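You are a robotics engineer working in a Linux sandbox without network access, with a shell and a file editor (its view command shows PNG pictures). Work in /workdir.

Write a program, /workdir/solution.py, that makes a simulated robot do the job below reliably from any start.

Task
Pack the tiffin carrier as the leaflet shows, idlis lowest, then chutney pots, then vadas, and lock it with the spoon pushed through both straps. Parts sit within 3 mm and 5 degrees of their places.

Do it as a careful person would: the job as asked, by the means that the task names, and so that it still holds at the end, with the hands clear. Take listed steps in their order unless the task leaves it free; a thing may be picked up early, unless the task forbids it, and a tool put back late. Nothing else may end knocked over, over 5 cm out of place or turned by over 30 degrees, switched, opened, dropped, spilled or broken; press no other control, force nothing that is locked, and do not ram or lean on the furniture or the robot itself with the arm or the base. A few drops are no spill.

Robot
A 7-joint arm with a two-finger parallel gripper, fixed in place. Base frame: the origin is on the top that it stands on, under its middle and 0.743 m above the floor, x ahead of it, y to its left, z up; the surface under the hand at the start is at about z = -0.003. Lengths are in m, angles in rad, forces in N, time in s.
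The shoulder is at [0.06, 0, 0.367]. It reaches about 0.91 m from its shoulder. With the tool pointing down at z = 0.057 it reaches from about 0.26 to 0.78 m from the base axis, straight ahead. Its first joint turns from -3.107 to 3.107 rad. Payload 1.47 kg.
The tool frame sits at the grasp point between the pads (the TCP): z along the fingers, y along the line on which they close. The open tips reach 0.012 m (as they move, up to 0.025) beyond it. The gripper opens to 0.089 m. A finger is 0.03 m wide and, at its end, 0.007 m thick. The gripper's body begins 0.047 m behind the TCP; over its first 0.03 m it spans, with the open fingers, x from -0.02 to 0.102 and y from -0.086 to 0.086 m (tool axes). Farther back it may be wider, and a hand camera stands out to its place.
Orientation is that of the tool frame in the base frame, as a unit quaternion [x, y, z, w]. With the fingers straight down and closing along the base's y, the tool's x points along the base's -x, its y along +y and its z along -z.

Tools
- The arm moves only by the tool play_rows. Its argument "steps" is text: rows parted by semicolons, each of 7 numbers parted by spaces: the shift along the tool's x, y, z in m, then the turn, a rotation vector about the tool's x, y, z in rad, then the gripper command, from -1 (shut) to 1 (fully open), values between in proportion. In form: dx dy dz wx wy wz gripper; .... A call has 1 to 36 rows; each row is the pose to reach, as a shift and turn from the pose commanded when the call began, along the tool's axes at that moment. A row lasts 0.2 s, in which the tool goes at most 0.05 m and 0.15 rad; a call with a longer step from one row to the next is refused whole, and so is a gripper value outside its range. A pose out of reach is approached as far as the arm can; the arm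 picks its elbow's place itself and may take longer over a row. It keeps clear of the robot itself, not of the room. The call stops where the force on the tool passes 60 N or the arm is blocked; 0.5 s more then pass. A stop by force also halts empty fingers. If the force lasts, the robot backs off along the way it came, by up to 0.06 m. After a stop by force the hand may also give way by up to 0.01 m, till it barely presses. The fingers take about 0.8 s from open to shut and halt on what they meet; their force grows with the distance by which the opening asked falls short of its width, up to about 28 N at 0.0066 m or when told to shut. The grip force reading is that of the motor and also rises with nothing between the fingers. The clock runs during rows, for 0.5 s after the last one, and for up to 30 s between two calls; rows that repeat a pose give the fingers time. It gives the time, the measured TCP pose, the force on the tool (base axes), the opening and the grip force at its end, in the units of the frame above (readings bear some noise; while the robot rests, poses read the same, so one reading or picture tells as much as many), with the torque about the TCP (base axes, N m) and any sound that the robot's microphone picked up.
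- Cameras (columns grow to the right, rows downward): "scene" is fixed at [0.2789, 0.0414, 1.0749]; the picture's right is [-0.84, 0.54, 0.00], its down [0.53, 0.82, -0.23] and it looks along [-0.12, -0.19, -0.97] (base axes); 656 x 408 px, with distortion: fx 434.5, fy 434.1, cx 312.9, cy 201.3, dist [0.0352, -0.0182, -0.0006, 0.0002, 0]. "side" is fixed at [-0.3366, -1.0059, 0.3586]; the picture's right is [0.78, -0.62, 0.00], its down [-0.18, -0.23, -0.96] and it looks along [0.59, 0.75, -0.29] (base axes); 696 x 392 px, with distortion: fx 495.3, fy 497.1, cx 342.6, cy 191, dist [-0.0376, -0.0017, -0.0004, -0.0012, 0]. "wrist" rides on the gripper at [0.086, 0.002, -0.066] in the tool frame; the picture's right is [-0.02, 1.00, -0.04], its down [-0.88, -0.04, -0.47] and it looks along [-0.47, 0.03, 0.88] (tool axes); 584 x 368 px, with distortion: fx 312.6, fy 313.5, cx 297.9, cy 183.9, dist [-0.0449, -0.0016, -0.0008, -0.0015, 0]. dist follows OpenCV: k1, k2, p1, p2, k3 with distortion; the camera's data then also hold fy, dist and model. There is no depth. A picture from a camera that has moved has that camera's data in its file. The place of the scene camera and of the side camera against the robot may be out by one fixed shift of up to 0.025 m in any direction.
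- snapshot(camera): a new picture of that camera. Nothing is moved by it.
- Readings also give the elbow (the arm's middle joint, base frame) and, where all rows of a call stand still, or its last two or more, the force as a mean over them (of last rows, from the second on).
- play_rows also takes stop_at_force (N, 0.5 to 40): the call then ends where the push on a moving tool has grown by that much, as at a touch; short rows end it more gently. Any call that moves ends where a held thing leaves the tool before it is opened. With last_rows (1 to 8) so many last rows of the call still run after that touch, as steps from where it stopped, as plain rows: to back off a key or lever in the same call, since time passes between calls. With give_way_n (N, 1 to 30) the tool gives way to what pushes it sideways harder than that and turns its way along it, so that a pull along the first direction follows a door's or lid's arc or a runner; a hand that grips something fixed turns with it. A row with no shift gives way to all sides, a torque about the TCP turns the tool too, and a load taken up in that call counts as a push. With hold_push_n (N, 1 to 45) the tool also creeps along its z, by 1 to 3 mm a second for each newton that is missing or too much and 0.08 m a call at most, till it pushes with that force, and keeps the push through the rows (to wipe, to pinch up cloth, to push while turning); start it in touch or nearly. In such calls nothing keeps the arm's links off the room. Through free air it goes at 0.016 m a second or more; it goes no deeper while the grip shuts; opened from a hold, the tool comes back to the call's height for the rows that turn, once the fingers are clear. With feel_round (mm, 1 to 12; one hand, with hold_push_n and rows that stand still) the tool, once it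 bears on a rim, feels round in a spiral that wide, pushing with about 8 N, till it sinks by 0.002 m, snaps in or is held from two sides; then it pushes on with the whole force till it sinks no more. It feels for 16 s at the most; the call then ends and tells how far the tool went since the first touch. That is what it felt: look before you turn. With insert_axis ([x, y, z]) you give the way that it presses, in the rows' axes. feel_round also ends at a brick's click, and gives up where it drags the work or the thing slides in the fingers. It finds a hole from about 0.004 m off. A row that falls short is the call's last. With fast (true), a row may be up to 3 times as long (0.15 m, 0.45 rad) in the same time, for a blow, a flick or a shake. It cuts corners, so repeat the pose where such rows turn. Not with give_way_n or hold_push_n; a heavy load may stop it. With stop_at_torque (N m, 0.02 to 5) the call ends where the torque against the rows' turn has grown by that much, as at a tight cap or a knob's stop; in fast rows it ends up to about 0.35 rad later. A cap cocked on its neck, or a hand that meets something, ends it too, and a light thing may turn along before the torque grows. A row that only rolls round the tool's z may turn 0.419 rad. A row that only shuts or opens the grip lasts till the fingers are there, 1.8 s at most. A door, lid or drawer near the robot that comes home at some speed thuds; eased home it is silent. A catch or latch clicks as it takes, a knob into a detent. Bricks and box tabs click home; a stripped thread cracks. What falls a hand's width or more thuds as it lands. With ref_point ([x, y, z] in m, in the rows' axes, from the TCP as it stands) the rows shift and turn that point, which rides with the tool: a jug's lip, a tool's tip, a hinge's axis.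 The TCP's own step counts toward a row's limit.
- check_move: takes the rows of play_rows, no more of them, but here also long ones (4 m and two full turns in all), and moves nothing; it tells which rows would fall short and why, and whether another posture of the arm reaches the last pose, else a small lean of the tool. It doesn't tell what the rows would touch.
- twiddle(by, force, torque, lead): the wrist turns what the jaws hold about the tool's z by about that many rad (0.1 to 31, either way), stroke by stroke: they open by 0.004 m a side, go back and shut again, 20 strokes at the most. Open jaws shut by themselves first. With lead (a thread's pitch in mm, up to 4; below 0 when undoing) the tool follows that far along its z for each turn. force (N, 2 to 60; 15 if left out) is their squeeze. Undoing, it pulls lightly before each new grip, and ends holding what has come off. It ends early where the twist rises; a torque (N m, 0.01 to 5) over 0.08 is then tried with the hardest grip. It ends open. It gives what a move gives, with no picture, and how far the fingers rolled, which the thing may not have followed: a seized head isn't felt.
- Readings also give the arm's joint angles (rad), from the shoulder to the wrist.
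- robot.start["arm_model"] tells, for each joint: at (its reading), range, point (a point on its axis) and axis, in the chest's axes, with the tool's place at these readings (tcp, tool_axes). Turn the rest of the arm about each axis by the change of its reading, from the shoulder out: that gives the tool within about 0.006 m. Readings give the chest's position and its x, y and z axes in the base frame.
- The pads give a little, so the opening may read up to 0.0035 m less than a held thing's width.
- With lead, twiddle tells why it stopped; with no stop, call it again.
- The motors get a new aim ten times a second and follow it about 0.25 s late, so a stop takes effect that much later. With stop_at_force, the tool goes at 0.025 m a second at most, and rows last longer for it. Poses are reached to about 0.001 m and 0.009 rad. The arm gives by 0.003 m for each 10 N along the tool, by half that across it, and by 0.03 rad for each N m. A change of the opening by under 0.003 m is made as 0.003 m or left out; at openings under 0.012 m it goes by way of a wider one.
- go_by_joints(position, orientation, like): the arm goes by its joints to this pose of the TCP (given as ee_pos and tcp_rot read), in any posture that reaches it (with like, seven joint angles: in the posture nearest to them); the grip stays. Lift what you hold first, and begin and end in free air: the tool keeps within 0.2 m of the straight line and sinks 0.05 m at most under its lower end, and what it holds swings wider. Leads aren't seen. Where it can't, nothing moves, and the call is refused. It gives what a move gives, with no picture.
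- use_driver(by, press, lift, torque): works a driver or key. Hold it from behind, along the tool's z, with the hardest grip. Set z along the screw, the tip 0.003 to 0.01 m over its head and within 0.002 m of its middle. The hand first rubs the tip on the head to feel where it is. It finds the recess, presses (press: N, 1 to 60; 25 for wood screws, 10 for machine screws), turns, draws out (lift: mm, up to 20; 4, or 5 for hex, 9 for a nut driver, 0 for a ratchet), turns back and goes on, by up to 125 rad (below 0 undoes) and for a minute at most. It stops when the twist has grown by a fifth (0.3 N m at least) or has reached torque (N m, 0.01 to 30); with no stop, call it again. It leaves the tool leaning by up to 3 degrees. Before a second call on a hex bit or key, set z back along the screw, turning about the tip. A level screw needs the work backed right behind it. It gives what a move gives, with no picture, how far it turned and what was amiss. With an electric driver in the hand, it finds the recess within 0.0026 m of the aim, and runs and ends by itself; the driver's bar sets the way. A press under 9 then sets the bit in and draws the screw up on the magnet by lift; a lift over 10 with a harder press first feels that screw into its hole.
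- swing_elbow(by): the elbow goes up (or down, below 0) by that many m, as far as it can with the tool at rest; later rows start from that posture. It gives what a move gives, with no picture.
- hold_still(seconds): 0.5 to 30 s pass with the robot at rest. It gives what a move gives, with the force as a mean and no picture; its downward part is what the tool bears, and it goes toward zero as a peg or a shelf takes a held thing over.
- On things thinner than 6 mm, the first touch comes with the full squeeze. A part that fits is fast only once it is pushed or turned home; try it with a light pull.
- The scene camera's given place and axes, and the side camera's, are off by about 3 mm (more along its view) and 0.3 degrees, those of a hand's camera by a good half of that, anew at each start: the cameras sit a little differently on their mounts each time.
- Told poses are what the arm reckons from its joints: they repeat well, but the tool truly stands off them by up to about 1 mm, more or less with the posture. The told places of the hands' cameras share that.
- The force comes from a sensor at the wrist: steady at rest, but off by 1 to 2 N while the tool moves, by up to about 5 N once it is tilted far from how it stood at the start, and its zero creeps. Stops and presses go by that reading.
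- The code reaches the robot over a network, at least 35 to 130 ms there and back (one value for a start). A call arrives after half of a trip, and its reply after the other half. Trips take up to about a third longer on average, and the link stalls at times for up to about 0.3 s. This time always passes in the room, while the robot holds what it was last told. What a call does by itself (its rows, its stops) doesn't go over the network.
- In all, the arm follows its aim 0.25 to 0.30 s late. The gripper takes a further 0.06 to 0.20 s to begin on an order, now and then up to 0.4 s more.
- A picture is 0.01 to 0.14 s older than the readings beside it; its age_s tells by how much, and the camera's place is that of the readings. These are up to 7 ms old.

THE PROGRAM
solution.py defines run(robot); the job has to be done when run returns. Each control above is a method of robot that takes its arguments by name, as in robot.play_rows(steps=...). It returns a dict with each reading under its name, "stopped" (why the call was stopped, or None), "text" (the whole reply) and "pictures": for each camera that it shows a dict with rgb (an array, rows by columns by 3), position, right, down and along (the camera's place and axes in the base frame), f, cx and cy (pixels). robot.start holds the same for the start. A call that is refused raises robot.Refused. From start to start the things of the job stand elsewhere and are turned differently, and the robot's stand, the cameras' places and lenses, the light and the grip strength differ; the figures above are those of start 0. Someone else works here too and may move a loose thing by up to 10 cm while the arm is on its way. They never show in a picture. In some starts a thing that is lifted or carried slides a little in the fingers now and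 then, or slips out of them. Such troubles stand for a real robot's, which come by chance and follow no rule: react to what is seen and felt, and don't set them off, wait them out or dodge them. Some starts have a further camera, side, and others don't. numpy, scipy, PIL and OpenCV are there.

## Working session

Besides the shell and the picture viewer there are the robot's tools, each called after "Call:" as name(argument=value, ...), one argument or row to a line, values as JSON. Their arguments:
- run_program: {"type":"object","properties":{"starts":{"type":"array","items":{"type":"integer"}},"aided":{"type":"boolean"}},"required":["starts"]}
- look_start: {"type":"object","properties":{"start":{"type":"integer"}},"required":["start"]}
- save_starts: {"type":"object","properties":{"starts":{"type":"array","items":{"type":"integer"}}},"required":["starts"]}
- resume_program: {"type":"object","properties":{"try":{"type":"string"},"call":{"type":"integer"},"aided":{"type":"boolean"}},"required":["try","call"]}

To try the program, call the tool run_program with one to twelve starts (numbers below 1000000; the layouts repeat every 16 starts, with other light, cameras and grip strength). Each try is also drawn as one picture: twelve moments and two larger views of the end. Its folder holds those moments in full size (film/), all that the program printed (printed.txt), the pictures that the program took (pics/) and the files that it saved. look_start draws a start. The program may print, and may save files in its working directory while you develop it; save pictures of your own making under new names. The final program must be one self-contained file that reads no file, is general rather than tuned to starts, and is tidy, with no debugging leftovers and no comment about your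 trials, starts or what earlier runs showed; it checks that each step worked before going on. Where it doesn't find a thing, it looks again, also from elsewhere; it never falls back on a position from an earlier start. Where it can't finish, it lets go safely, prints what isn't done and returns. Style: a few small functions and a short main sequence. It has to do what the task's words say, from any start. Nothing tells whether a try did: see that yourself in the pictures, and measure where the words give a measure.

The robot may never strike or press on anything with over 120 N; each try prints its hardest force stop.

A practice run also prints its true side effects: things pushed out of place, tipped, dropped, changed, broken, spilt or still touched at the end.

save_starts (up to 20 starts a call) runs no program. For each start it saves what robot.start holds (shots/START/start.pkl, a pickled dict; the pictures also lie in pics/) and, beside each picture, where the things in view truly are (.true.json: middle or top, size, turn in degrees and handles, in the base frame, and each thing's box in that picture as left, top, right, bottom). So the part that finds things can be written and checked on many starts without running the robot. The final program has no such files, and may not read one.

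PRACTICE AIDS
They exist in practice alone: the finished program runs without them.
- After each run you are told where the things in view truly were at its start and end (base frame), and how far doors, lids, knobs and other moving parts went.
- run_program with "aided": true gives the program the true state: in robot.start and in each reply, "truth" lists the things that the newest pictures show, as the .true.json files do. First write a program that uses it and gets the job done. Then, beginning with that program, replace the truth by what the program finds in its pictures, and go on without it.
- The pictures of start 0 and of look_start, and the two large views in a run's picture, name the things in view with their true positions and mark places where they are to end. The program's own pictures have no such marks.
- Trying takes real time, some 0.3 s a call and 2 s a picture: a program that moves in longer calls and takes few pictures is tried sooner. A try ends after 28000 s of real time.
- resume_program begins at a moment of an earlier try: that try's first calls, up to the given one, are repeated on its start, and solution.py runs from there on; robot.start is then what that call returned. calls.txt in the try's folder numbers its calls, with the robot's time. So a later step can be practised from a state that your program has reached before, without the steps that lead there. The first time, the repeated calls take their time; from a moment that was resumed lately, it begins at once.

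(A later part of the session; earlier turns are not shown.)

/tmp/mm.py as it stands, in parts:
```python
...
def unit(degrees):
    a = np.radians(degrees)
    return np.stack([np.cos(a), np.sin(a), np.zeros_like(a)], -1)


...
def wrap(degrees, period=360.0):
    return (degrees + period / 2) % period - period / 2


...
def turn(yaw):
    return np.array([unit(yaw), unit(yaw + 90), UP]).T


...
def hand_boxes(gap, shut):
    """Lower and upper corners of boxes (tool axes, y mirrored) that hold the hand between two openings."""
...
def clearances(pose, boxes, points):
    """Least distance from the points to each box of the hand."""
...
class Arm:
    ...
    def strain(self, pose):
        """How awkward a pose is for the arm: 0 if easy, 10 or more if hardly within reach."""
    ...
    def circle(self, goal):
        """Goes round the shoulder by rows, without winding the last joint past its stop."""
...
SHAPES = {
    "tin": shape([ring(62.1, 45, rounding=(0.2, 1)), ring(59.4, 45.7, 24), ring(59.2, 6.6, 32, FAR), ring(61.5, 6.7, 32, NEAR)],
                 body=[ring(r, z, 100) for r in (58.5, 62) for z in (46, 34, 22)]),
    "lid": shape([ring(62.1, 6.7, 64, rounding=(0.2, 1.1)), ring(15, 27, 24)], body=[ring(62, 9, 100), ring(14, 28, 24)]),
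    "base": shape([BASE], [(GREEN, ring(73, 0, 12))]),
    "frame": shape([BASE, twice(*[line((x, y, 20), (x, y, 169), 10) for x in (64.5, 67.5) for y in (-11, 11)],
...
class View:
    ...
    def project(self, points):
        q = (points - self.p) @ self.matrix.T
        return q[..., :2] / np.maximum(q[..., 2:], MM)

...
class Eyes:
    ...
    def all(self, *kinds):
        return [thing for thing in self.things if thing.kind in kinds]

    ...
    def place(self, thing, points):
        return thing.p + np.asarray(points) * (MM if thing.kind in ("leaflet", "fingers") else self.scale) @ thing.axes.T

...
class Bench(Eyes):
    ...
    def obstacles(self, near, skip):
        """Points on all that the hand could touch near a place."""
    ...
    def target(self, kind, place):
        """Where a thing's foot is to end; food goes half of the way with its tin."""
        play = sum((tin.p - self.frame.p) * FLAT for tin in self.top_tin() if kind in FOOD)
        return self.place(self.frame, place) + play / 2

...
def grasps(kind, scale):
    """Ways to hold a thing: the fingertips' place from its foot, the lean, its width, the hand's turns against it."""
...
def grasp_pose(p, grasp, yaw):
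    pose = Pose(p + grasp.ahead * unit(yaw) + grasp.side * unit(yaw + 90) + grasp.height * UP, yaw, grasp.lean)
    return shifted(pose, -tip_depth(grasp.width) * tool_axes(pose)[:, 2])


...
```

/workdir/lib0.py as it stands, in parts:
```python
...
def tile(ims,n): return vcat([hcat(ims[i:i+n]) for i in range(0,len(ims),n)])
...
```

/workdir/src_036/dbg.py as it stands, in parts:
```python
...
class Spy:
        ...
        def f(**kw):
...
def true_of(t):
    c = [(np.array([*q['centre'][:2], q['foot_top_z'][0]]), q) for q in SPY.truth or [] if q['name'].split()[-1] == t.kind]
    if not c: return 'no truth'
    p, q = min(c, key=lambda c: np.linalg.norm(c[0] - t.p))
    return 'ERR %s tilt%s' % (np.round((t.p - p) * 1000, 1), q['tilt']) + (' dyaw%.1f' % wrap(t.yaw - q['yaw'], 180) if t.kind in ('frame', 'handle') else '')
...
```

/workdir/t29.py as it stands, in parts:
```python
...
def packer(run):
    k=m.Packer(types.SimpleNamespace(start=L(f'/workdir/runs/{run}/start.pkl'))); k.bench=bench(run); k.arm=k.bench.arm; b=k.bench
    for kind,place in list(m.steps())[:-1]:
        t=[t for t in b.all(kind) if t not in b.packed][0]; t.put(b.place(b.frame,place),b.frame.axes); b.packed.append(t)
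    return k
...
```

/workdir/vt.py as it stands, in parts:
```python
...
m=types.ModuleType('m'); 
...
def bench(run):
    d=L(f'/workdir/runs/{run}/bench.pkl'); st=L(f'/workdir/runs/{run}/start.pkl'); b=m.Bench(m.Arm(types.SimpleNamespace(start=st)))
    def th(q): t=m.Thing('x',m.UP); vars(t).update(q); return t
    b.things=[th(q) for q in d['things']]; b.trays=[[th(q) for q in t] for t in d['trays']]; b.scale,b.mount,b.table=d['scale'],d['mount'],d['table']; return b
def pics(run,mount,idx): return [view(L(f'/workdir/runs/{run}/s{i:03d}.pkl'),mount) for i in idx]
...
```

```bash
cd /workdir && cat > t30.py <<'E'
from t29 import *
for run in ('037_start3','037_start37'):
    k=packer(run); b=k.bench; sp=b.all('spoon')[0]; f=b.frame; f.axes=m.turn(m.wrap(f.yaw,180)); l=b.all('leaflet')[0]; print(run,l,f)
    for g in m.grasps('spoon',b.scale):
      if g.lean in(-15,0):
        o=[]
        for x in (0,80,m.DRAWN):
            p=b.target('spoon',m.LOCKED+x*m.unit(0)); pose=m.grasp_pose(p,g,f.yaw+g.turns[0]); c=m.clearances(pose,m.hand_boxes(.04,.036),b.obstacles(p,sp))
            o.append('strain %.0f gap %.0f box%d'%(k.arm.strain(pose),c.min()*1000,c.argmin()))
        print(g.lean,g.turns,o)
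ims=[]
for run,ks in (('037_start3',(0,2)),('037_start37',(0,2))):
    b=bench(run)
    for v in pics(run,b.mount,ks):
        im=v.rgb[...,::-1].astype(np.uint8).copy(); l=b.all('leaflet')[0]
        for p in v.project(b.place(l,m.SHAPES['leaflet'].body[:600])): cv2.circle(im,tuple(p.clip(-1e4,1e4).astype(int).tolist()),1,(0,0,255),-1)
        ims.append(im)
cv2.imwrite('/tmp/a.png',tile(ims,2))
E
python3 t30.py
```

```text
037_start3 leaflet[471.7   9.6  -5.7] y-3.0 t0.0 s0.74 frame[251.7   9.6  -5.7] y3.1 t0.0 s0.42
-15 (0,) ['strain 12 gap 2 box13', 'strain 11 gap 20 box0', 'strain 11 gap 4 box1']
-15 (180,) ['strain 0 gap 13 box1', 'strain 0 gap -4 box13', 'strain 0 gap -20 box15']
0 (0,) ['strain 11 gap 16 box1', 'strain 11 gap 20 box0', 'strain 11 gap -5 box11']
0 (180,) ['strain 0 gap 16 box1', 'strain 0 gap 20 box0', 'strain 0 gap -6 box13']
037_start37 leaflet[447.6  42.9  -3.6] y3.0 t0.0 s0.72 frame[247.6  12.9  -3.6] y6.4 t0.0 s0.44
-15 (0,) ['strain 13 gap 3 box13', 'strain 11 gap 20 box0', 'strain 11 gap -4 box0']
-15 (180,) ['strain 0 gap 13 box1', 'strain 0 gap -9 box13', 'strain 0 gap -15 box8']
0 (0,) ['strain 11 gap 15 box1', 'strain 11 gap 20 box0', 'strain 11 gap -4 box0']
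0 (180,) ['strain 0 gap 15 box1', 'strain 0 gap 19 box13', 'strain 0 gap -4 box0']
```

View /tmp/a.png

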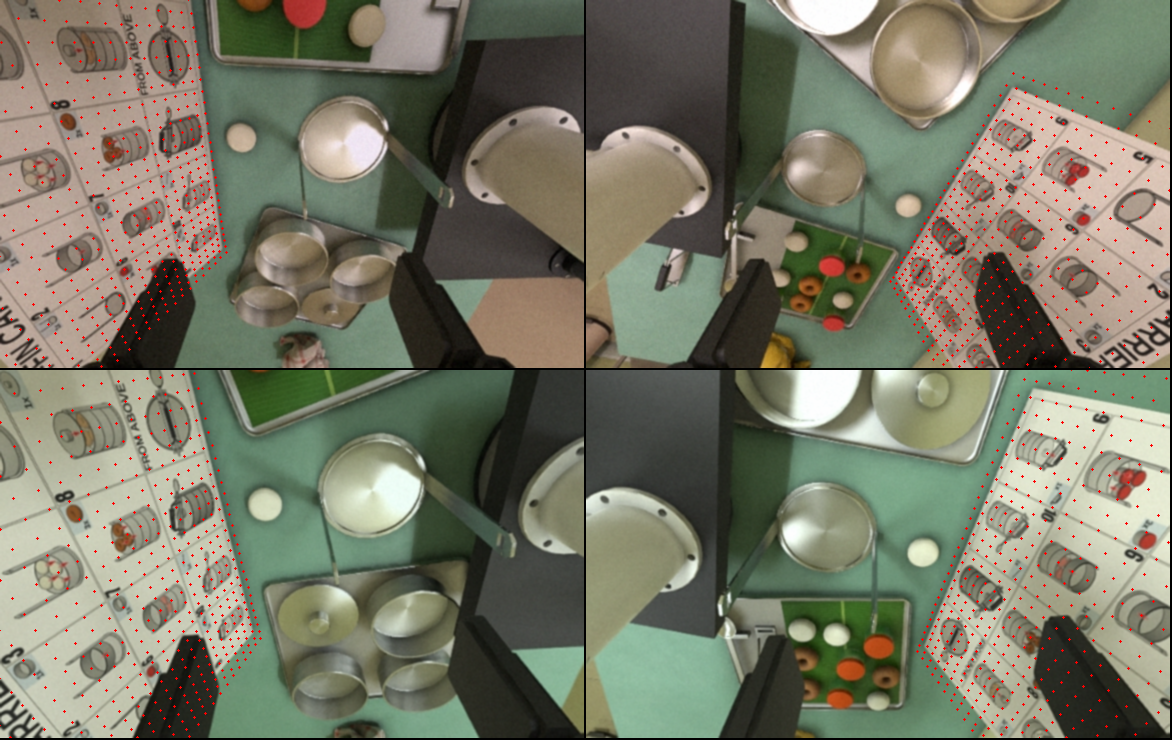

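```bash
cd /workdir && for s in 37 3; do echo == $s; awk '/PLAN spoon/{f=1} f' runs/037_start$s/log.txt | awk '/^shows/{n++} n>=1' | awk '/^PUSH|^TROUBLE/{print; exit} 1' | grep -v -E "hold|play 1 |feel|check_move|snap|pose c" | sed -E 's/ M \[[^]]*\]//; s/ t[0-9]+ / /; s/ q \[[^]]*\]//; s/stopped in row ([0-9]+).*/TOUCH\1/; s/ +/ /g; s/no truth//' | cut -c1-130 | tail -12; done
```

```text
== 37
 #1436 play 4 [369.2 35.6 260.8] y-170.2 l11.9 r-0.1 F [1.0, 0.2, 0.1] g35.2/28.0 
track spoon[369.2 36.1 223.5] y9.9 t2.9 s0.47 by [-2.3 0.2 -0.9]  was0.32 +0
shows 0.10 ERR [ 3.6 1.5 -1. ] tilt0 dyaw-0.3
 #1439 play 8 stop_at=2 [525.1 61.5 271. ] y-170.2 l13.3 r-0.0 F [0.9, 0.3, -0.2] g35.2/28.2 
 #1440 play 11 stop_at=2 [524.5 61.9 219.9] y-170.2 l13.1 r-0.0 F [0.9, 0.5, -0.1] g35.2/27.4 
DROOP 4.6
 #1465 play 3 [539.6 64.5 217.4] y-170.1 l11.5 r-0.0 F [-2.2, 0.1, 3.0] g35.2/27.2 
 #1466 play 6 stop_at=3 [540.7 65.4 198.8] y-170.1 l11.4 r0.1 F [-1.4, 0.6, 1.0] g35.2/27.8 TOUCH6
 #1468 play 28 stop_at=1.6 [537.7 63.7 198.8] y-170.2 l11.4 r0.1 F [-1.7, -0.2, 1.5] g35.2/27.6 TOUCH4
 #1469 play 26 stop_at=1.6 [532.5 63.6 197.8] y-170.2 l11.4 r0.1 F [-0.6, 0.4, 0.2] g35.2/27.7 TOUCH4
 #1470 play 23 stop_at=1.6 [529.4 62.8 197.3] y-170.1 l11.4 r0.1 F [0.8, 0.2, -0.1] g35.2/27.8 TOUCH4
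PUSH 110 42.8 [ 0. -1.01 -1.06]
== 3
shows 0.19 ERR [ 0. -0.6 -1.2] tilt0 dyaw-0.4
 #953 play 9 stop_at=2 [520.4 22. 269.3] y-177.5 l-0.1 r-0.0 F [-0.5, -0.1, -0.7] g35.7/27.6 
 #954 play 11 stop_at=2 [520.3 22. 218.6] y-177.5 l-0.5 r-0.0 F [0.1, 0.3, 1.0] g35.7/27.1 
TROUBLE the spoon's tip misses the strap
```

```bash
cd /workdir
grep -h -E "^(RESULT|NUDGE) spoon" runs/037_start{13,11,14,7,3}/log.txt; grep "^stock" runs/037_start13/log.txt | sed -E 's/ y\S+ t\S+//; s/ +/ /g; s/stock //; s/ tilt0//' | tr '\n' ';'; grep "^track frame" runs/037_start13/log.txt | sed -n '1,2p;100p' | cut -c1-150; grep -m3 "^track tin" runs/037_start13/log.txt | cut -c1-150; grep -E "^(LOW|FELL)" runs/037_start13/log.txt | tr '\n' ' ' | sed -E 's/ +/ /g; s/ tilt0//g; s/ERR //g'
```

```text
RESULT spoon seen [-4.8 -4.7  1.8] 6.9 
NUDGE spoon [ 4.8  4.7 -1.8]
RESULT spoon seen [-3.4 -4.   2.2] 5.7 
NUDGE spoon [ 3.4  4.  -2.2]
RESULT spoon seen [-3.7 -3.3  1.9] 5.3 
NUDGE spoon [ 3.7  3.3 -1.9]
RESULT spoon seen [-3.7 -3.1  2.2] 5.3 
NUDGE spoon [ 3.7  3.1 -2.2]
RESULT spoon seen [-3.5 -2.8  2.2] 5.0 
RESULT spoon seen [-0.2 -0.4  3.9] 3.9 
RESULT spoon seen [-0.3  1.1  2.4] 2.7 
RESULT spoon seen [-0.5 -0.3  2. ] 2.1 
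RESULT spoon seen [-7.1 -0.6  2.1] 7.4 
NUDGE spoon [ 7.1  0.6 -2.1]
RESULT spoon seen [-0.5 -0.2  1.3] 1.4 
pot[799. 127.6 -6.3] s0.79 ERR [ 2. -0.4 -2.3];pot[567.1 137. -6.3] s0.73 ERR [ 1.1 -1. -2.3];pot[608.6 180. -6.3] s0.69 ERR [ 0.6 -1. -2.3];vada[ 508. -168.2 -10.3] s0.81 ERR [ 1. -2.2 -2.3];vada[664.1 135.1 -6.3] s0.76 ERR [ 1.1 -0.9 -2.3];vada[735.3 164.1 -6.3] s0.74 ERR [ 1.3 -0.9 -2.3];tin[214.2 -99.4 -6.3] s0.34 ERR [ 0.2 -2.4 -2.3];tin[ 328.6 -206.3 -6.3] s0.34 ERR [ 0.6 -4.3 -2.3];tin[ 227.6 -296.9 -6.3] s0.33 ERR [-0.4 -3.9 -2.3];frame[408.2 -24.3 -10.3] s0.40 ERR [ 0.2 -1.3 -2.3] dyaw-0.1;leaflet[ 538.2 -224.2 -10.3] s0.76 no truth;spoon[829.5 27.3 -6.3] s0.41 no truth;lid[ 121. -209.7 -6.3] s0.39 ERR [-2. -3.7 -2.3];handle[736.5 36.6 -6.3] s0.49 ERR [ 1.5 -0.4 -2.3] dyaw-0.2;idli[722.3 240.4 -6.3] s0.80 ERR [ 1.3 -0.6 -2.3];idli[721.2 89.2 -6.3] s0.80 ERR [ 1.2 -0.8 -2.3];idli[632.3 34.5 -6.3] s0.78 ERR [ 0.3 -0.5 -2.3];idli[673.8 213.2 -6.3] s0.79 ERR [ 0.8 -0.8 -2.3];track frame[408.1 -23.8 -10.4] y-85.0 t0.0 s0.41 by [-0.1  0.4 -0.1] ERR [ 0.1 -0.8 -2.4] tilt0 dyaw-0.0 was0.39 +1
track frame[408.1 -23.8 -10.4] y-85.0 t0.0 s0.42 by [-0.   0.  -0.1] ERR [ 0.1 -0.8 -2.4] tilt0 dyaw-0.0 was0.41 +0
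track frame[411.6 -25.9 -10.6] y-80.3 t0.0 s0.21 by [-0.2  0.1 -0. ] ERR [ 3.6 -0.9 -2.6] tilt0 dyaw2.7 was0.20 +0
track tin[ 228.2 -293.4   -6.2] y0.0 t0.0 s0.38 by [0.5 3.6 0.1] ERR [ 0.2 -0.4 -2.2] tilt0 was0.24 +0
track tin[ 228.  -293.7   -6.2] y0.0 t0.0 s0.31 by [-0.1 -0.4 -0. ] ERR [ 0.  -0.7 -2.2] tilt0 was0.26 +0
track tin[ 226.6 -295.6   -6.1] y0.0 t0.0 s0.33 by [-1.2 -1.7  0.1] ERR [ 0.6  0.4 -2.1] tilt0 was0.22 +0
LOW 0.5 [-0.1 1.1 -1.3] FELL [-0.1 1.1 -1.3] LOW 0.6 [ 0.2 1.2 -1.4] FELL [-1.8 1.2 8.6] LOW 0.4 [-0. 1.4 -0.8] FELL [-1. 1.4 14.2] FELL [13.6 27.8 -2.3] LOW 2.2 [-0.2 1. -1.2] FELL [ 4.8 -2. 15.8] LOW 1.1 [-0.2 0.8 -1.2] FELL [-0.2 0.8 -1.2] LOW 1.1 [-0.3 1.6 -1.2] FELL [-0.3 1.6 -1.2] LOW 1.4 [ 1.3 0.8 -1. ] FELL [ 1.3 0.8 -1. ] LOW 0.6 [ 0.3 1.1 -1.5] FELL [ 0.3 1.1 -1.5] LOW 0.6 [-0.1 1.3 -1.3] FELL [-0.1 1.3 -1.3] LOW 6.3 [-0.2 0.4 -1.7] FELL [-0.2 0.4 10.3] 
```

View /workdir/runs/037_start13/film.png

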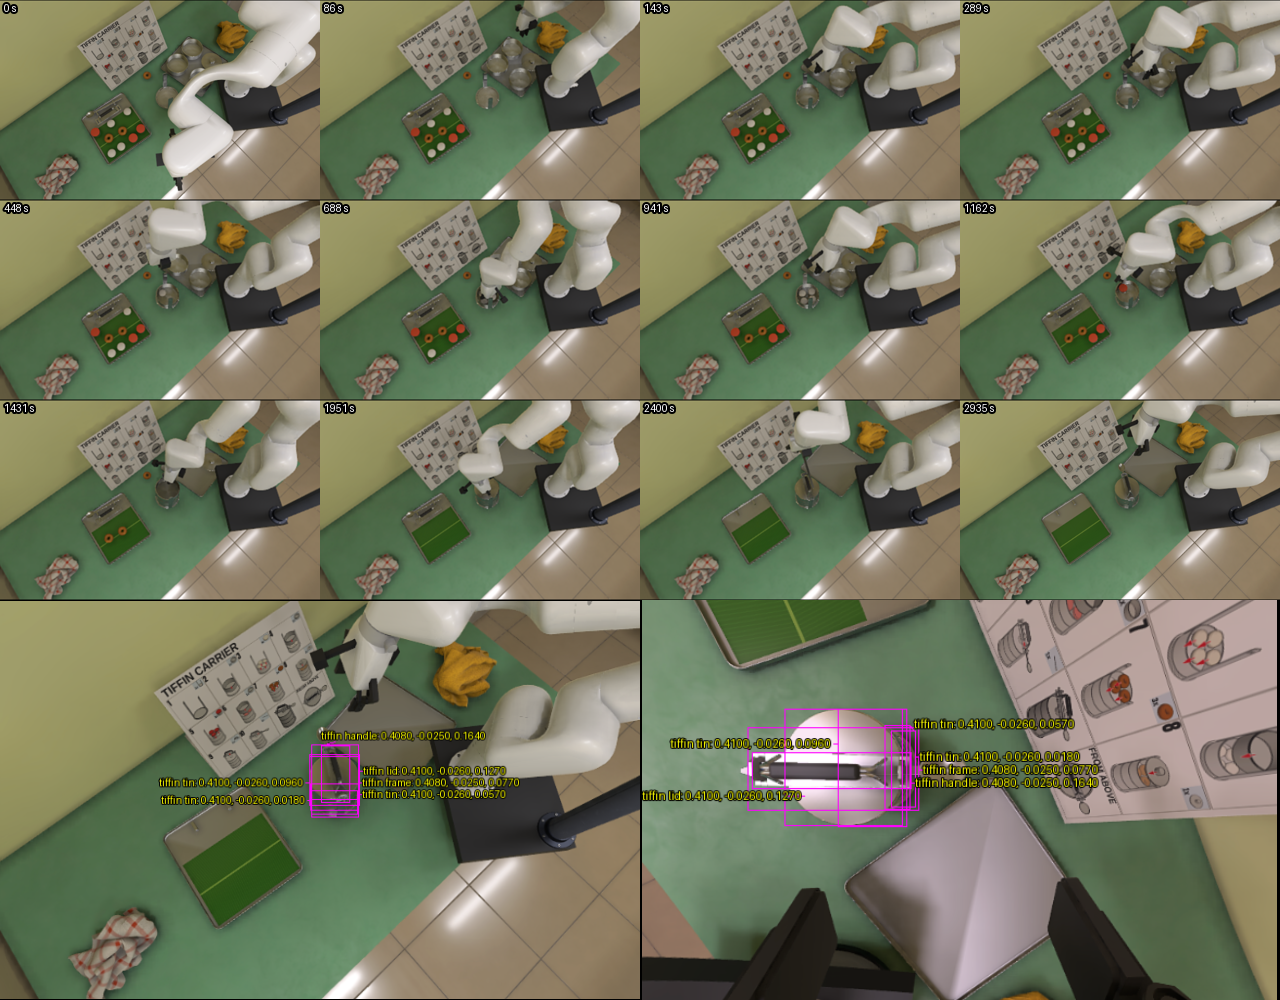

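```bash
cd /workdir && cat mk && wc -l src/*.py && cat src/task.py
```

```text
#!/bin/bash
cd /workdir/src; cat motion.py shapes.py vision.py bench.py "$@" > ../solution.py; python3 -m py_compile ../solution.py
  134 src/aided1.py
  155 src/bench.py
   64 src/dbg.py
   26 src/exp.py
  320 src/motion.py
  111 src/shapes.py
  422 src/task.py
  285 src/vision.py
 1517 total


Grasp = namedtuple("Grasp", "ahead side height lean width turns")
Plan = namedtuple("Plan", "cost thing grasp pick_turn spare put_turn drop")
LAYERS = (("idli", 33, (45, 135, 225, 315)), ("pot", 31, (30, 150, 270)), ("vada", 31, (30, 150, 270)))
STRAP_TOP, LOCKED, DRAWN, TIP = 175, np.array([103, 0, 145.5]), 160, np.array([-189, 0, 13])
TOPS = {"tin": 6, "idli": 20, "pot": 30, "vada": 20, "lid": 28, "handle": 49, "spoon": 11}
ACROSS = np.add.outer((90, 270), (0, -12, 12, -24, 24)).ravel()
JIGGLE = np.vstack([np.zeros(3), 1.5 * unit([0, 180, 90, 270]), 2.6 * unit([45, 225, 135, 315, 0, 180, 90, 270])])
SEATS = {  # the height over its seat to which a part is lowered, that under which it counts as in, the push it may meet
    "tin": (2, 3.2, 0.7), "lid": (-1, 1, 20), "handle": (1, 6, 20)}


def steps():
    """What goes where in the frame, in the leaflet's order."""
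    for level, (food, radius, angles) in enumerate(LAYERS):
        yield "tin", (4 + 40 * level) * UP
        for angle in angles:
            yield food, radius * unit(angle) + (10 + 40 * level) * UP
    yield from (("lid", 124 * UP), ("handle", 152 * UP), ("spoon", LOCKED))


def grasps(kind, scale):
    """Ways to hold a thing: the fingertips' place from its foot, the lean, its width, the hand's turns against it."""
    turns = np.arange(0, 360, 5.0 if kind in FOOD else 10.0)
    for lean in (-14, -6, 0, 6, 12, 20, 28) if kind in FOOD else (-15, 0, 12, 22, 33):
        slope = np.sin(np.radians(lean)) * MM
        if kind == "tin":
            yield from (Grasp(-13 * slope, side * scale, 46 * scale - 0.025, lean, 3 * scale, turns) for side in (60, -60))
        elif kind == "lid":
            yield Grasp(-6 * slope, 0, 13 * scale + 14 * abs(slope), lean, 32 * scale, turns)
        elif kind == "handle":
            yield Grasp(-14 * slope, 0, 42 * scale - 0.014, lean, 14 * scale, (0, 180))
        elif kind == "spoon":
            yield from (Grasp(-6 * slope, 0, 8 * scale + 6 * abs(slope), lean, 34 * scale, (end,)) for end in (0, 180))
        else:
            width, height = {"idli": (42, 5), "pot": (46, 14), "vada": (47, 4)}[kind]
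            yield from (Grasp(ahead * MM, 0, height * scale + 6 * abs(slope), lean, width * scale, turns) for ahead in (-6, 0, 6))


def grasp_pose(p, grasp, yaw):
    pose = Pose(p + grasp.ahead * unit(yaw) + grasp.side * unit(yaw + 90) + grasp.height * UP, yaw, grasp.lean)
    return shifted(pose, -tip_depth(grasp.width) * tool_axes(pose)[:, 2])


def alike(a, b):
    return np.linalg.norm(a.p - b.p) < 0.03 and abs(wrap(a.yaw - b.yaw)) < 20 and abs(a.lean - b.lean) < 10


class Packer:
    def __init__(self, robot):
        self.arm = Arm(robot)
        self.bench = Bench(self.arm)
        self.held, self.hold, self.origin = None, None, None
        self.tried, self.failed, self.places = None, [], {}
        self.last_thing = None  #DBG

    def cost(self, pose, boxes, points, room):
        """Grows as the fingers or the hand lack room, with the arm's strain, and near poses that failed."""
        gaps = clearances(pose, boxes, points)
        lack = np.maximum([1 - gaps[:5].min() / room, 1 - gaps[5:].min() / 0.006], 0)
        return 10 * lack @ lack + self.arm.strain(pose) + 8 * sum(alike(pose, other) for other in self.failed)

    def best_turn(self, places, yaw, grasp, spare, points, room):
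        """The cost of the turn that suits the hand best at all these places, and that turn."""
        boxes = hand_boxes(grasp.width + spare, grasp.width)
        return min((max(self.cost(grasp_pose(p, grasp, yaw + by), boxes, points, room) for p in places), by)
                   for by in grasp.turns)

    def best_pose(self, thing, ways):
        """The pose, among these ways to meet a thing, that suits the hand best."""
        points = self.bench.obstacles(thing.p, thing)
        scored = [(*self.best_turn([thing.p], thing.yaw, grasp, 0, points, 3 * MM), grasp) for grasp in ways]
        _, by, grasp = min(scored, key=lambda s: s[0] + abs(s[2].lean - ways[0].lean) / 4)
        log('   pose c%.1f' % _, by, np.array(grasp[:5]))  #DBG
        self.tried = grasp_pose(thing.p, grasp, thing.yaw + by)
        return self.tried

    def plan(self, things, place):
        """Which of these like things to take, and how; food at the edge of reach goes first, while the tin has room."""
        bench, kind, puts = self.bench, things[0].kind, []
        way = np.array([bench.target(kind, place + back * unit(0)) for back in ((0, 80, DRAWN) if kind == "spoon" else (0,))])
        points = np.vstack([bench.obstacles(p, things[0]) for p in way])
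        for grasp in grasps(kind, bench.scale):
            for drop in (0, 0.006, 0.01, 0.013, 0.016) if kind in SOFT else (0,):
                cost, put_turn = self.best_turn(way + drop * UP, bench.frame.yaw, grasp, 0.004, points, 2 * MM)
                puts.append((cost + 400 * drop + abs(grasp.lean) / 10, grasp, put_turn, drop))
                if cost < 2:
                    break
        best, farthest = Plan(np.inf, *[None] * 6), max(things, key=lambda thing: span(thing.p - self.arm.shoulder))
        for thing in [farthest] if kind in FOOD and span(farthest.p - self.arm.shoulder) > 0.72 else things:
            points = bench.obstacles(thing.p, thing)
            for (put_cost, grasp, put_turn, drop), spare in itertools.product(sorted(puts, key=lambda p: p[0]), (0.014, 0.007)):
                if put_cost + 300 * (0.014 - spare) < best.cost:
                    cost, pick_turn = self.best_turn([thing.p], thing.yaw, grasp, spare, points, 3 * MM)
                    plan = Plan(cost + put_cost + 300 * (0.014 - spare), thing, grasp, pick_turn, spare, put_turn, drop)
                    best = min(best, plan, key=lambda p: p.cost)
        return best

    def choose_side(self):
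        """Decides from which side the spoon will go in; the frame's x axis then points there."""
        frame, costs = self.bench.frame, {}
        for yaw in (frame.yaw, frame.yaw + 180):
            frame.axes = turn(yaw)
            costs[yaw] = self.plan(self.bench.all("spoon"), LOCKED).cost
        frame.axes = turn(min(costs, key=costs.get))
        self.bench.carrier.put(frame.p, frame.axes)
        self.bench.packed.append(frame)
        log('sides', costs)  #DBG

    def squeeze_gently(self, width, force):
        """Shuts the fingers just far enough to hold soft food; small changes go by way of a wider opening."""
        arm, opening = self.arm, width - 0.6 * MM
        for _ in range(10):
            arm.grip(opening)
            felt = arm.squeeze()
            log('   squeeze %.1f %.2f' % ((opening - width) / MM, felt))  #DBG
            if felt > force:
                return
            arm.grip(opening + 5 * MM)
            opening -= (0.4 if felt > 0.25 else 0.7) * MM
        raise Lost("nothing is between the fingers")

    def approach(self, thing, plan):
        """Brings the open fingers round the thing, and looks at it on the way."""
        arm, bench, views = self.arm, self.bench, []
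        self.tried = pose = grasp_pose(thing.p, plan.grasp, thing.yaw + plan.pick_turn)
        arm.grip(plan.grasp.width + plan.spare)
        arm.travel(shifted(pose, 0.1 * UP), pose)
        for height, step, least in ((0.03, 0.005, 0.95), (0, 0.003, 0.75)):
            views.append(bench.look())
            if not bench.track(thing, views, square(0.012), least):
                raise Lost(f"the {thing.kind} is not where it was")
            pose = grasp_pose(thing.p, plan.grasp, thing.yaw + plan.pick_turn)
            arm.move(at_height(pose, arm.p[2]))
            if arm.move(shifted(pose, height * UP), step, stop_at_force=3) and arm.p[2] > pose.p[2] + 2 * MM:
                raise Trouble(f"something is in the way of the {thing.kind}")

    def pick(self, thing, plan):
        arm, bench = self.arm, self.bench
        self.approach(thing, plan)
        if thing.kind in SOFT:
            self.squeeze_gently(plan.grasp.width, 0.7 if thing.kind == "idli" else 1.8)
        else:
            arm.grip(0.0)
        if not arm.holding() or abs(arm.gap - plan.grasp.width) > 0.006:
            raise Lost(f"the {thing.kind} is not between the fingers")
        across = arm.axes[:, 1]
        thing.p = thing.p + ((arm.p - thing.p) @ across - plan.grasp.side) * across
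        if thing.kind in ("tin", "spoon"):
            bench.track(thing, [bench.look()], square(0.005), 0.4)
        self.note_hold(thing)
        self.origin = arm.pose
        if thing.kind == "spoon":
            self.draw_out(thing)
        arm.move(shifted(arm.pose, 0.05 * UP), 0.01)

    def draw_out(self, spoon):
        """Lifts the spoon off its rests and draws its tip from under the robot's stand."""
        self.arm.keep_off = 0.38
        self.arm.move(shifted(self.arm.pose, 0.016 * UP), 0.004)
        tip, along, by = self.bench.place(spoon, TIP), spoon.axes[:, 0], 0.0
        while by < 0.1 and np.all(abs(tip + by * along)[:2] < STAND[:, :2].max(0) + 0.015):
            by += 0.005
        self.arm.move(shifted(self.arm.pose, by * along), 0.01)
        self.origin = shifted(self.origin, by * along)

    def note_hold(self, thing):
        self.held, self.hold = thing, ((thing.p - self.arm.p) @ self.arm.axes, self.arm.axes.T @ thing.axes)
        self.arm.carrying = True

    def carried(self):
        """The held thing, where the hand now has it."""
        self.held.put(self.arm.p + self.arm.axes @ self.hold[0], self.arm.axes @ self.hold[1])
        return self.held

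    def check_hold(self, view):
        """Makes sure that the thing is still held, and measures it anew if it has plainly slid."""
        bench, thing = self.bench, self.carried()
        if not self.arm.holding():
            raise Lost(f"the {thing.kind} slipped out of the fingers")
        score, height = bench.match(thing, [view])[0], thing.p[2]
        found = bench.track(thing, [view], square(0.002, MM, np.arange(-14, 2) * MM), 0.5, 0 if thing.kind in FOOD else 3)
        if found and (score < 0.6 * thing.score or thing.p[2] < height - 2.5 * MM):
            log('SLID')  #DBG
            self.note_hold(thing)
        self.carried()

    def aim(self, place, spin=0):
        """The pose of the hand that brings the held thing level to its place."""
        thing, pose = self.carried(), self.arm.pose
        spin = spin if thing.kind in ROUND else wrap(self.bench.frame.yaw - thing.yaw, 180)
        pose = Pose(self.bench.target(thing.kind, place), pose.yaw + spin,
                    pose.lean - np.degrees(thing.axes[:, 2] @ unit(pose.yaw)))
        return shifted(pose, -tool_axes(pose) @ self.hold[0])

    def look_down(self, thing):
        """A picture from straight above a thing, with its length across the picture; from higher up with a full hand."""
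        height, leans = (0.34, (0, 10)) if self.held else (0.26, (18, 8, 26))
        self.arm.travel(self.best_pose(thing, [Grasp(0.055, 0, height + self.bench.table - thing.p[2], lean, OPEN, ACROSS)
                                               for lean in leans]))
        view = self.bench.look()
        if self.held:
            self.carried()
        return view

    def overlook(self):
        """Looks down on the carrier, and follows it."""
        for _ in range(3):
            view = self.look_down(self.bench.frame)
            if self.bench.track_carrier([view]):
                return view
            self.bench.find_carrier()
        raise Trouble("the carrier is not to be seen")

    def bring(self, place, plan, height):
        """Carries the held thing to a height over its place, and looks at both."""
        arm, bench, kind = self.arm, self.bench, self.held.kind
        for seen in (False, True):
            self.tried = grasp_pose(bench.target(kind, place), plan.grasp, bench.frame.yaw + plan.put_turn)
            back = DRAWN * bench.scale * bench.frame.axes[:, 0] * (kind == "spoon")
            arm.travel(*[shifted(self.tried, by) for by in (height * UP, height * UP + back, back, 0)])
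            view = bench.look()
            self.check_hold(view)
            if bench.carrier_shows(view) or seen:
                return
            self.overlook()

    def lower(self, place, spin=0):
        """Lowers the held part toward its seat till it bears; returns how far above the seat it ends."""
        arm, low = self.arm, SEATS[self.held.kind][0]
        goal = self.aim(place + low * UP, spin)
        arm.move(at_height(arm.pose, max(arm.p[2] + 0.005, goal.p[2] + 0.009)))
        arm.move(at_height(goal, arm.p[2]))
        if arm.p[2] < goal.p[2] + 0.03 or not arm.move(shifted(goal, 0.01 * UP), 0.004, stop_at_force=3):
            arm.move(goal, 0.0012, stop_at_force=3 if low > 0 else 5)
        return (arm.p[2] - goal.p[2]) / MM + low

    def seat(self, place):
        """Sets the held part on the one below; where it catches, tries a little to each side."""
        arm, bench, kind, stops = self.arm, self.bench, self.held.kind, []
        places = place + JIGGLE + sum(bench.local(bench.frame, tin.p) * FLAT for tin in bench.top_tin() if kind in ROUND) * 0.7
        free, (_, high, push) = arm.rest()[2], SEATS[kind]
        for spot in places:
            stops.append(self.lower(spot, 5 * (kind == "lid" and 0 < len(stops) < 5)))
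            log('seat %.1f' % stops[-1], np.round(arm.rest() - free * UP, 1))  #DBG
            if stops[-1] < high and arm.rest()[2] - free < push:
                return
        if min(stops) > 9 or self.lower(places[np.argmin(stops)]) > 9:
            raise Trouble(f"the {kind} does not seat")

    def put(self, place, plan):
        arm = self.arm
        over = (STRAP_TOP - place[2]) * self.bench.scale
        self.bring(place, plan, over + 0.03)
        goal = self.aim(place)
        arm.move(shifted(goal, (over + 0.012) * UP), 0.005)
        if self.held.kind in FOOD:
            goal = shifted(goal, (plan.drop + 0.5 * MM) * UP)
            if arm.ease(shifted(goal, 0.02 * UP), 2.5, 0.005) > 0.003:
                raise Trouble(f"the {self.held.kind} does not go in")
            arm.move(goal, 0.0015, stop_at_force=1.5)
            self.bench.look(); log('LOW %.1f' % ((arm.p - goal.p)[2] / MM), true_of(self.carried()))  #DBG
        else:
            self.seat(place)
        self.let_go()

    def amend_hold(self, bowl, tip):
        """Notes that the two ends of the held spoon are off by so much, in its own axes."""
        spoon, bend = self.carried(), Rotation.from_rotvec(np.cross(unit(0), tip - bowl) / TIP[0])
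        spoon.put(self.bench.place(spoon, bowl), spoon.axes @ bend.as_matrix())
        self.note_hold(spoon)

    def level_spoon(self, place):
        """Feels the near strap's top with the spoon's tip, to learn how far the tip droops."""
        arm, bench = self.arm, self.bench
        for height, step in ((75, 0.02), (28, 0.005)):
            arm.move(self.aim(place + [146, 0, height]), step, stop_at_force=2)
        if not arm.touch(0.45, 0.026):
            raise Trouble("the spoon's tip misses the strap")
        droop = bench.local(bench.frame, bench.place(self.carried(), TIP))[2] - STRAP_TOP - 1.5
        log('DROOP %.1f' % droop)  #DBG
        self.amend_hold(np.zeros(3), -droop * UP)
        for back in (146, DRAWN):
            arm.move(self.aim(place + [back, 0, 24]), 0.005)

    def push_through(self, place):
        """Pushes the spoon in by stages, and gives way where its stem bears on the near strap; tells whether it is in."""
        arm = self.arm
        arm.move(self.aim(place + [DRAWN, 0, 0]), 0.005, stop_at_force=3)
        free = arm.rest()
        for back in (110, 80, 55, 40, 32, 26, 0):
            left = arm.ease(self.aim(place + [back, 0, 0]), 1.6)
            push = (arm.rest() - free) @ self.bench.frame.axes * [0, 1, 1]
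            log('PUSH', back, '%.1f' % (left / MM), np.round(push, 2))  #DBG
            self.amend_hold(-1.5 * np.sign(push) * (abs(push) > 0.35), np.zeros(3))
            if left > 0.006:
                return False
        return True

    def thread(self, place, plan):
        """Pushes the spoon through both straps; where it catches, draws back and tries higher, lower and aside."""
        for y, z in ((0, 2.5), (0, 2.5), (0, 4.5), (0, 1), (3, 2.5), (-3, 2.5)):
            self.bring(place, plan, 0.075)
            self.level_spoon(place + 2.5 * UP)
            if self.push_through(place + [0, y, z]):
                return self.let_go()
            for height in (z, 75):
                self.arm.move(self.aim(place + [DRAWN, y, height]), 0.005)
            self.overlook()
        raise Trouble("the spoon does not go through the straps")

    def let_go(self):
        arm, narrow = self.arm, not self.held or self.carried().kind in FOOD
        self.held, arm.carrying, arm.keep_off = None, False, 0.28
        arm.grip(min(arm.gap + (0.0045 if narrow else 0.012), OPEN))
        arm.rest()
        if narrow and self.last_thing: self.bench.look(); log('FELL', true_of(self.last_thing))  #DBG
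        self.rise()

    def rise(self):
        arm = self.arm
        arm.move(shifted(arm.pose, 0.03 * UP), 0.01)
        arm.climb(max(CLEAR_Z, arm.p[2] + 0.03))
        arm.grip(OPEN)

    def inspect(self, things):
        """Looks into the carrier; returns how far each of the things is from its place."""
        bench, views, kind = self.bench, [self.overlook()], things[0].kind
        shifts = square(0.012, MM, np.arange(-2, 7, 2) * MM if kind == "spoon" else (0,))
        if kind == "spoon":
            views.append(self.look_down(things[0]))
        for thing in things:
            thing.put(thing.p * FLAT + bench.target(thing.kind, self.places[thing]) * UP, turn(thing.yaw))
            if not bench.track(thing, views, shifts, 0.5 if kind == "spoon" else 0.7) and thing not in bench.packed:
                raise Lost(f"the {thing.kind} is not where it was put")
            if thing.kind == "idli":
                bench.fit_crease(thing, views[0])
            result(bench, thing, self.places[thing], thing.p - bench.target(thing.kind, self.places[thing]))  #DBG
        return [thing.p - bench.target(thing.kind, self.places[thing]) for thing in things]

    def nudge(self, thing, by):
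        """Slides a thing along, with the shut fingers set lightly on its top."""
        arm, height = self.arm, TOPS[thing.kind] * self.bench.scale
        log('NUDGE', thing.kind, np.round(by / MM, 1))  #DBG
        pose = self.best_pose(thing, [Grasp(0, 0, height + abs(lean) / 5000, lean, 0, np.arange(0, 360, 10.0))
                                      for lean in (0, -6, 6, -12, 12)])
        arm.grip(0.0)
        arm.travel(at_height(pose, CLEAR_Z), pose)
        if arm.move(shifted(pose, 0.004 * UP), 0.005, stop_at_force=2) or not arm.touch(0.8, 0.01):
            raise Trouble(f"the fingers miss the {thing.kind}")
        arm.move(shifted(arm.pose, by * FLAT), 0.001)

    def correct(self, thing):
        """Checks the thing's place, and slides it and the food beside it to where they belong."""
        layer = [other for other in self.bench.packed if other.kind == thing.kind and other.kind in FOOD] + [thing]
        for left in range(2 + 2 * len(layer), -1, -1):
            off, worst = max(zip(self.inspect(layer), layer), key=lambda pair: span(pair[0]))
            if span(off) < (1.7 if thing.kind in FOOD else 1.4) * MM or not left:
                break
            try:
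                self.nudge(worst, -off)
            except Trouble as trouble:
                log('NUDGEFAIL', trouble)  #DBG
                self.failed.append(self.tried)
            self.rise()
        if span(off) > 3 * MM:
            print(f"Not done: the {worst.kind} sits {span(off) / MM:.0f} mm from its place")

    def set_down(self):
        """Brings back what is still held, and clears the hand."""
        arm = self.arm
        with contextlib.suppress(Lost):
            if self.held and arm.holding():
                arm.travel(shifted(self.origin, 0.05 * UP), self.origin)
                arm.move(self.origin, 0.002, stop_at_force=2)
        self.let_go()

    def pack(self, kind, place):
        """Brings one thing of this kind to its place; after trouble, finds it again and goes on from there."""
        bench, off = self.bench, np.inf
        self.failed, choice = [], [thing for thing in bench.all(kind) if thing not in bench.packed]
        for _ in range(6):
            plan = self.plan(choice, place)
            thing, self.places[plan.thing] = plan.thing, place
            self.last_thing = thing; save_state(self)  #DBG
            log('PLAN', thing, 'c%.1f' % plan.cost, np.array(plan.grasp[:5]), np.array(plan[3:]))  #DBG
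            try:
                if off > 0.008:
                    self.pick(thing, plan)
                    (self.thread if kind == "spoon" else self.put)(place, plan)
                self.correct(thing)
                return bench.packed.append(thing)
            except Trouble as trouble:
                print(f"Starting over with the {kind}: {trouble}")
                log('TROUBLE', trouble)  #DBG
                self.failed += [] if isinstance(trouble, Lost) else [self.tried]
                here = self.arm.p
                self.set_down()
                bench.find_again(thing, here, bench.target(kind, place))
            off = np.linalg.norm(thing.p - bench.target(kind, place))
            if span(thing.p - bench.frame.p) < 0.07:
                choice = [thing]
        raise Trouble(f"the {kind} does not get into place")


def run(robot):
    packer, todo = Packer(robot), list(steps())
    todo = todo[:LIMIT]  #DBG
    try:
        packer.bench.survey()
        report(packer.bench)  #DBG
        packer.choose_side()
        while todo:
            packer.pack(*todo[0])
            todo.pop(0)
        packer.rise()
    except (Trouble, robot.Refused) as trouble:
        log('GAVEUP', traceback.format_exc())  #DBG
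        print(f"Stopped, as {trouble}. Not packed: " + ", ".join(kind for kind, _ in todo))
        with contextlib.suppress(Trouble, robot.Refused):
            packer.set_down()
```

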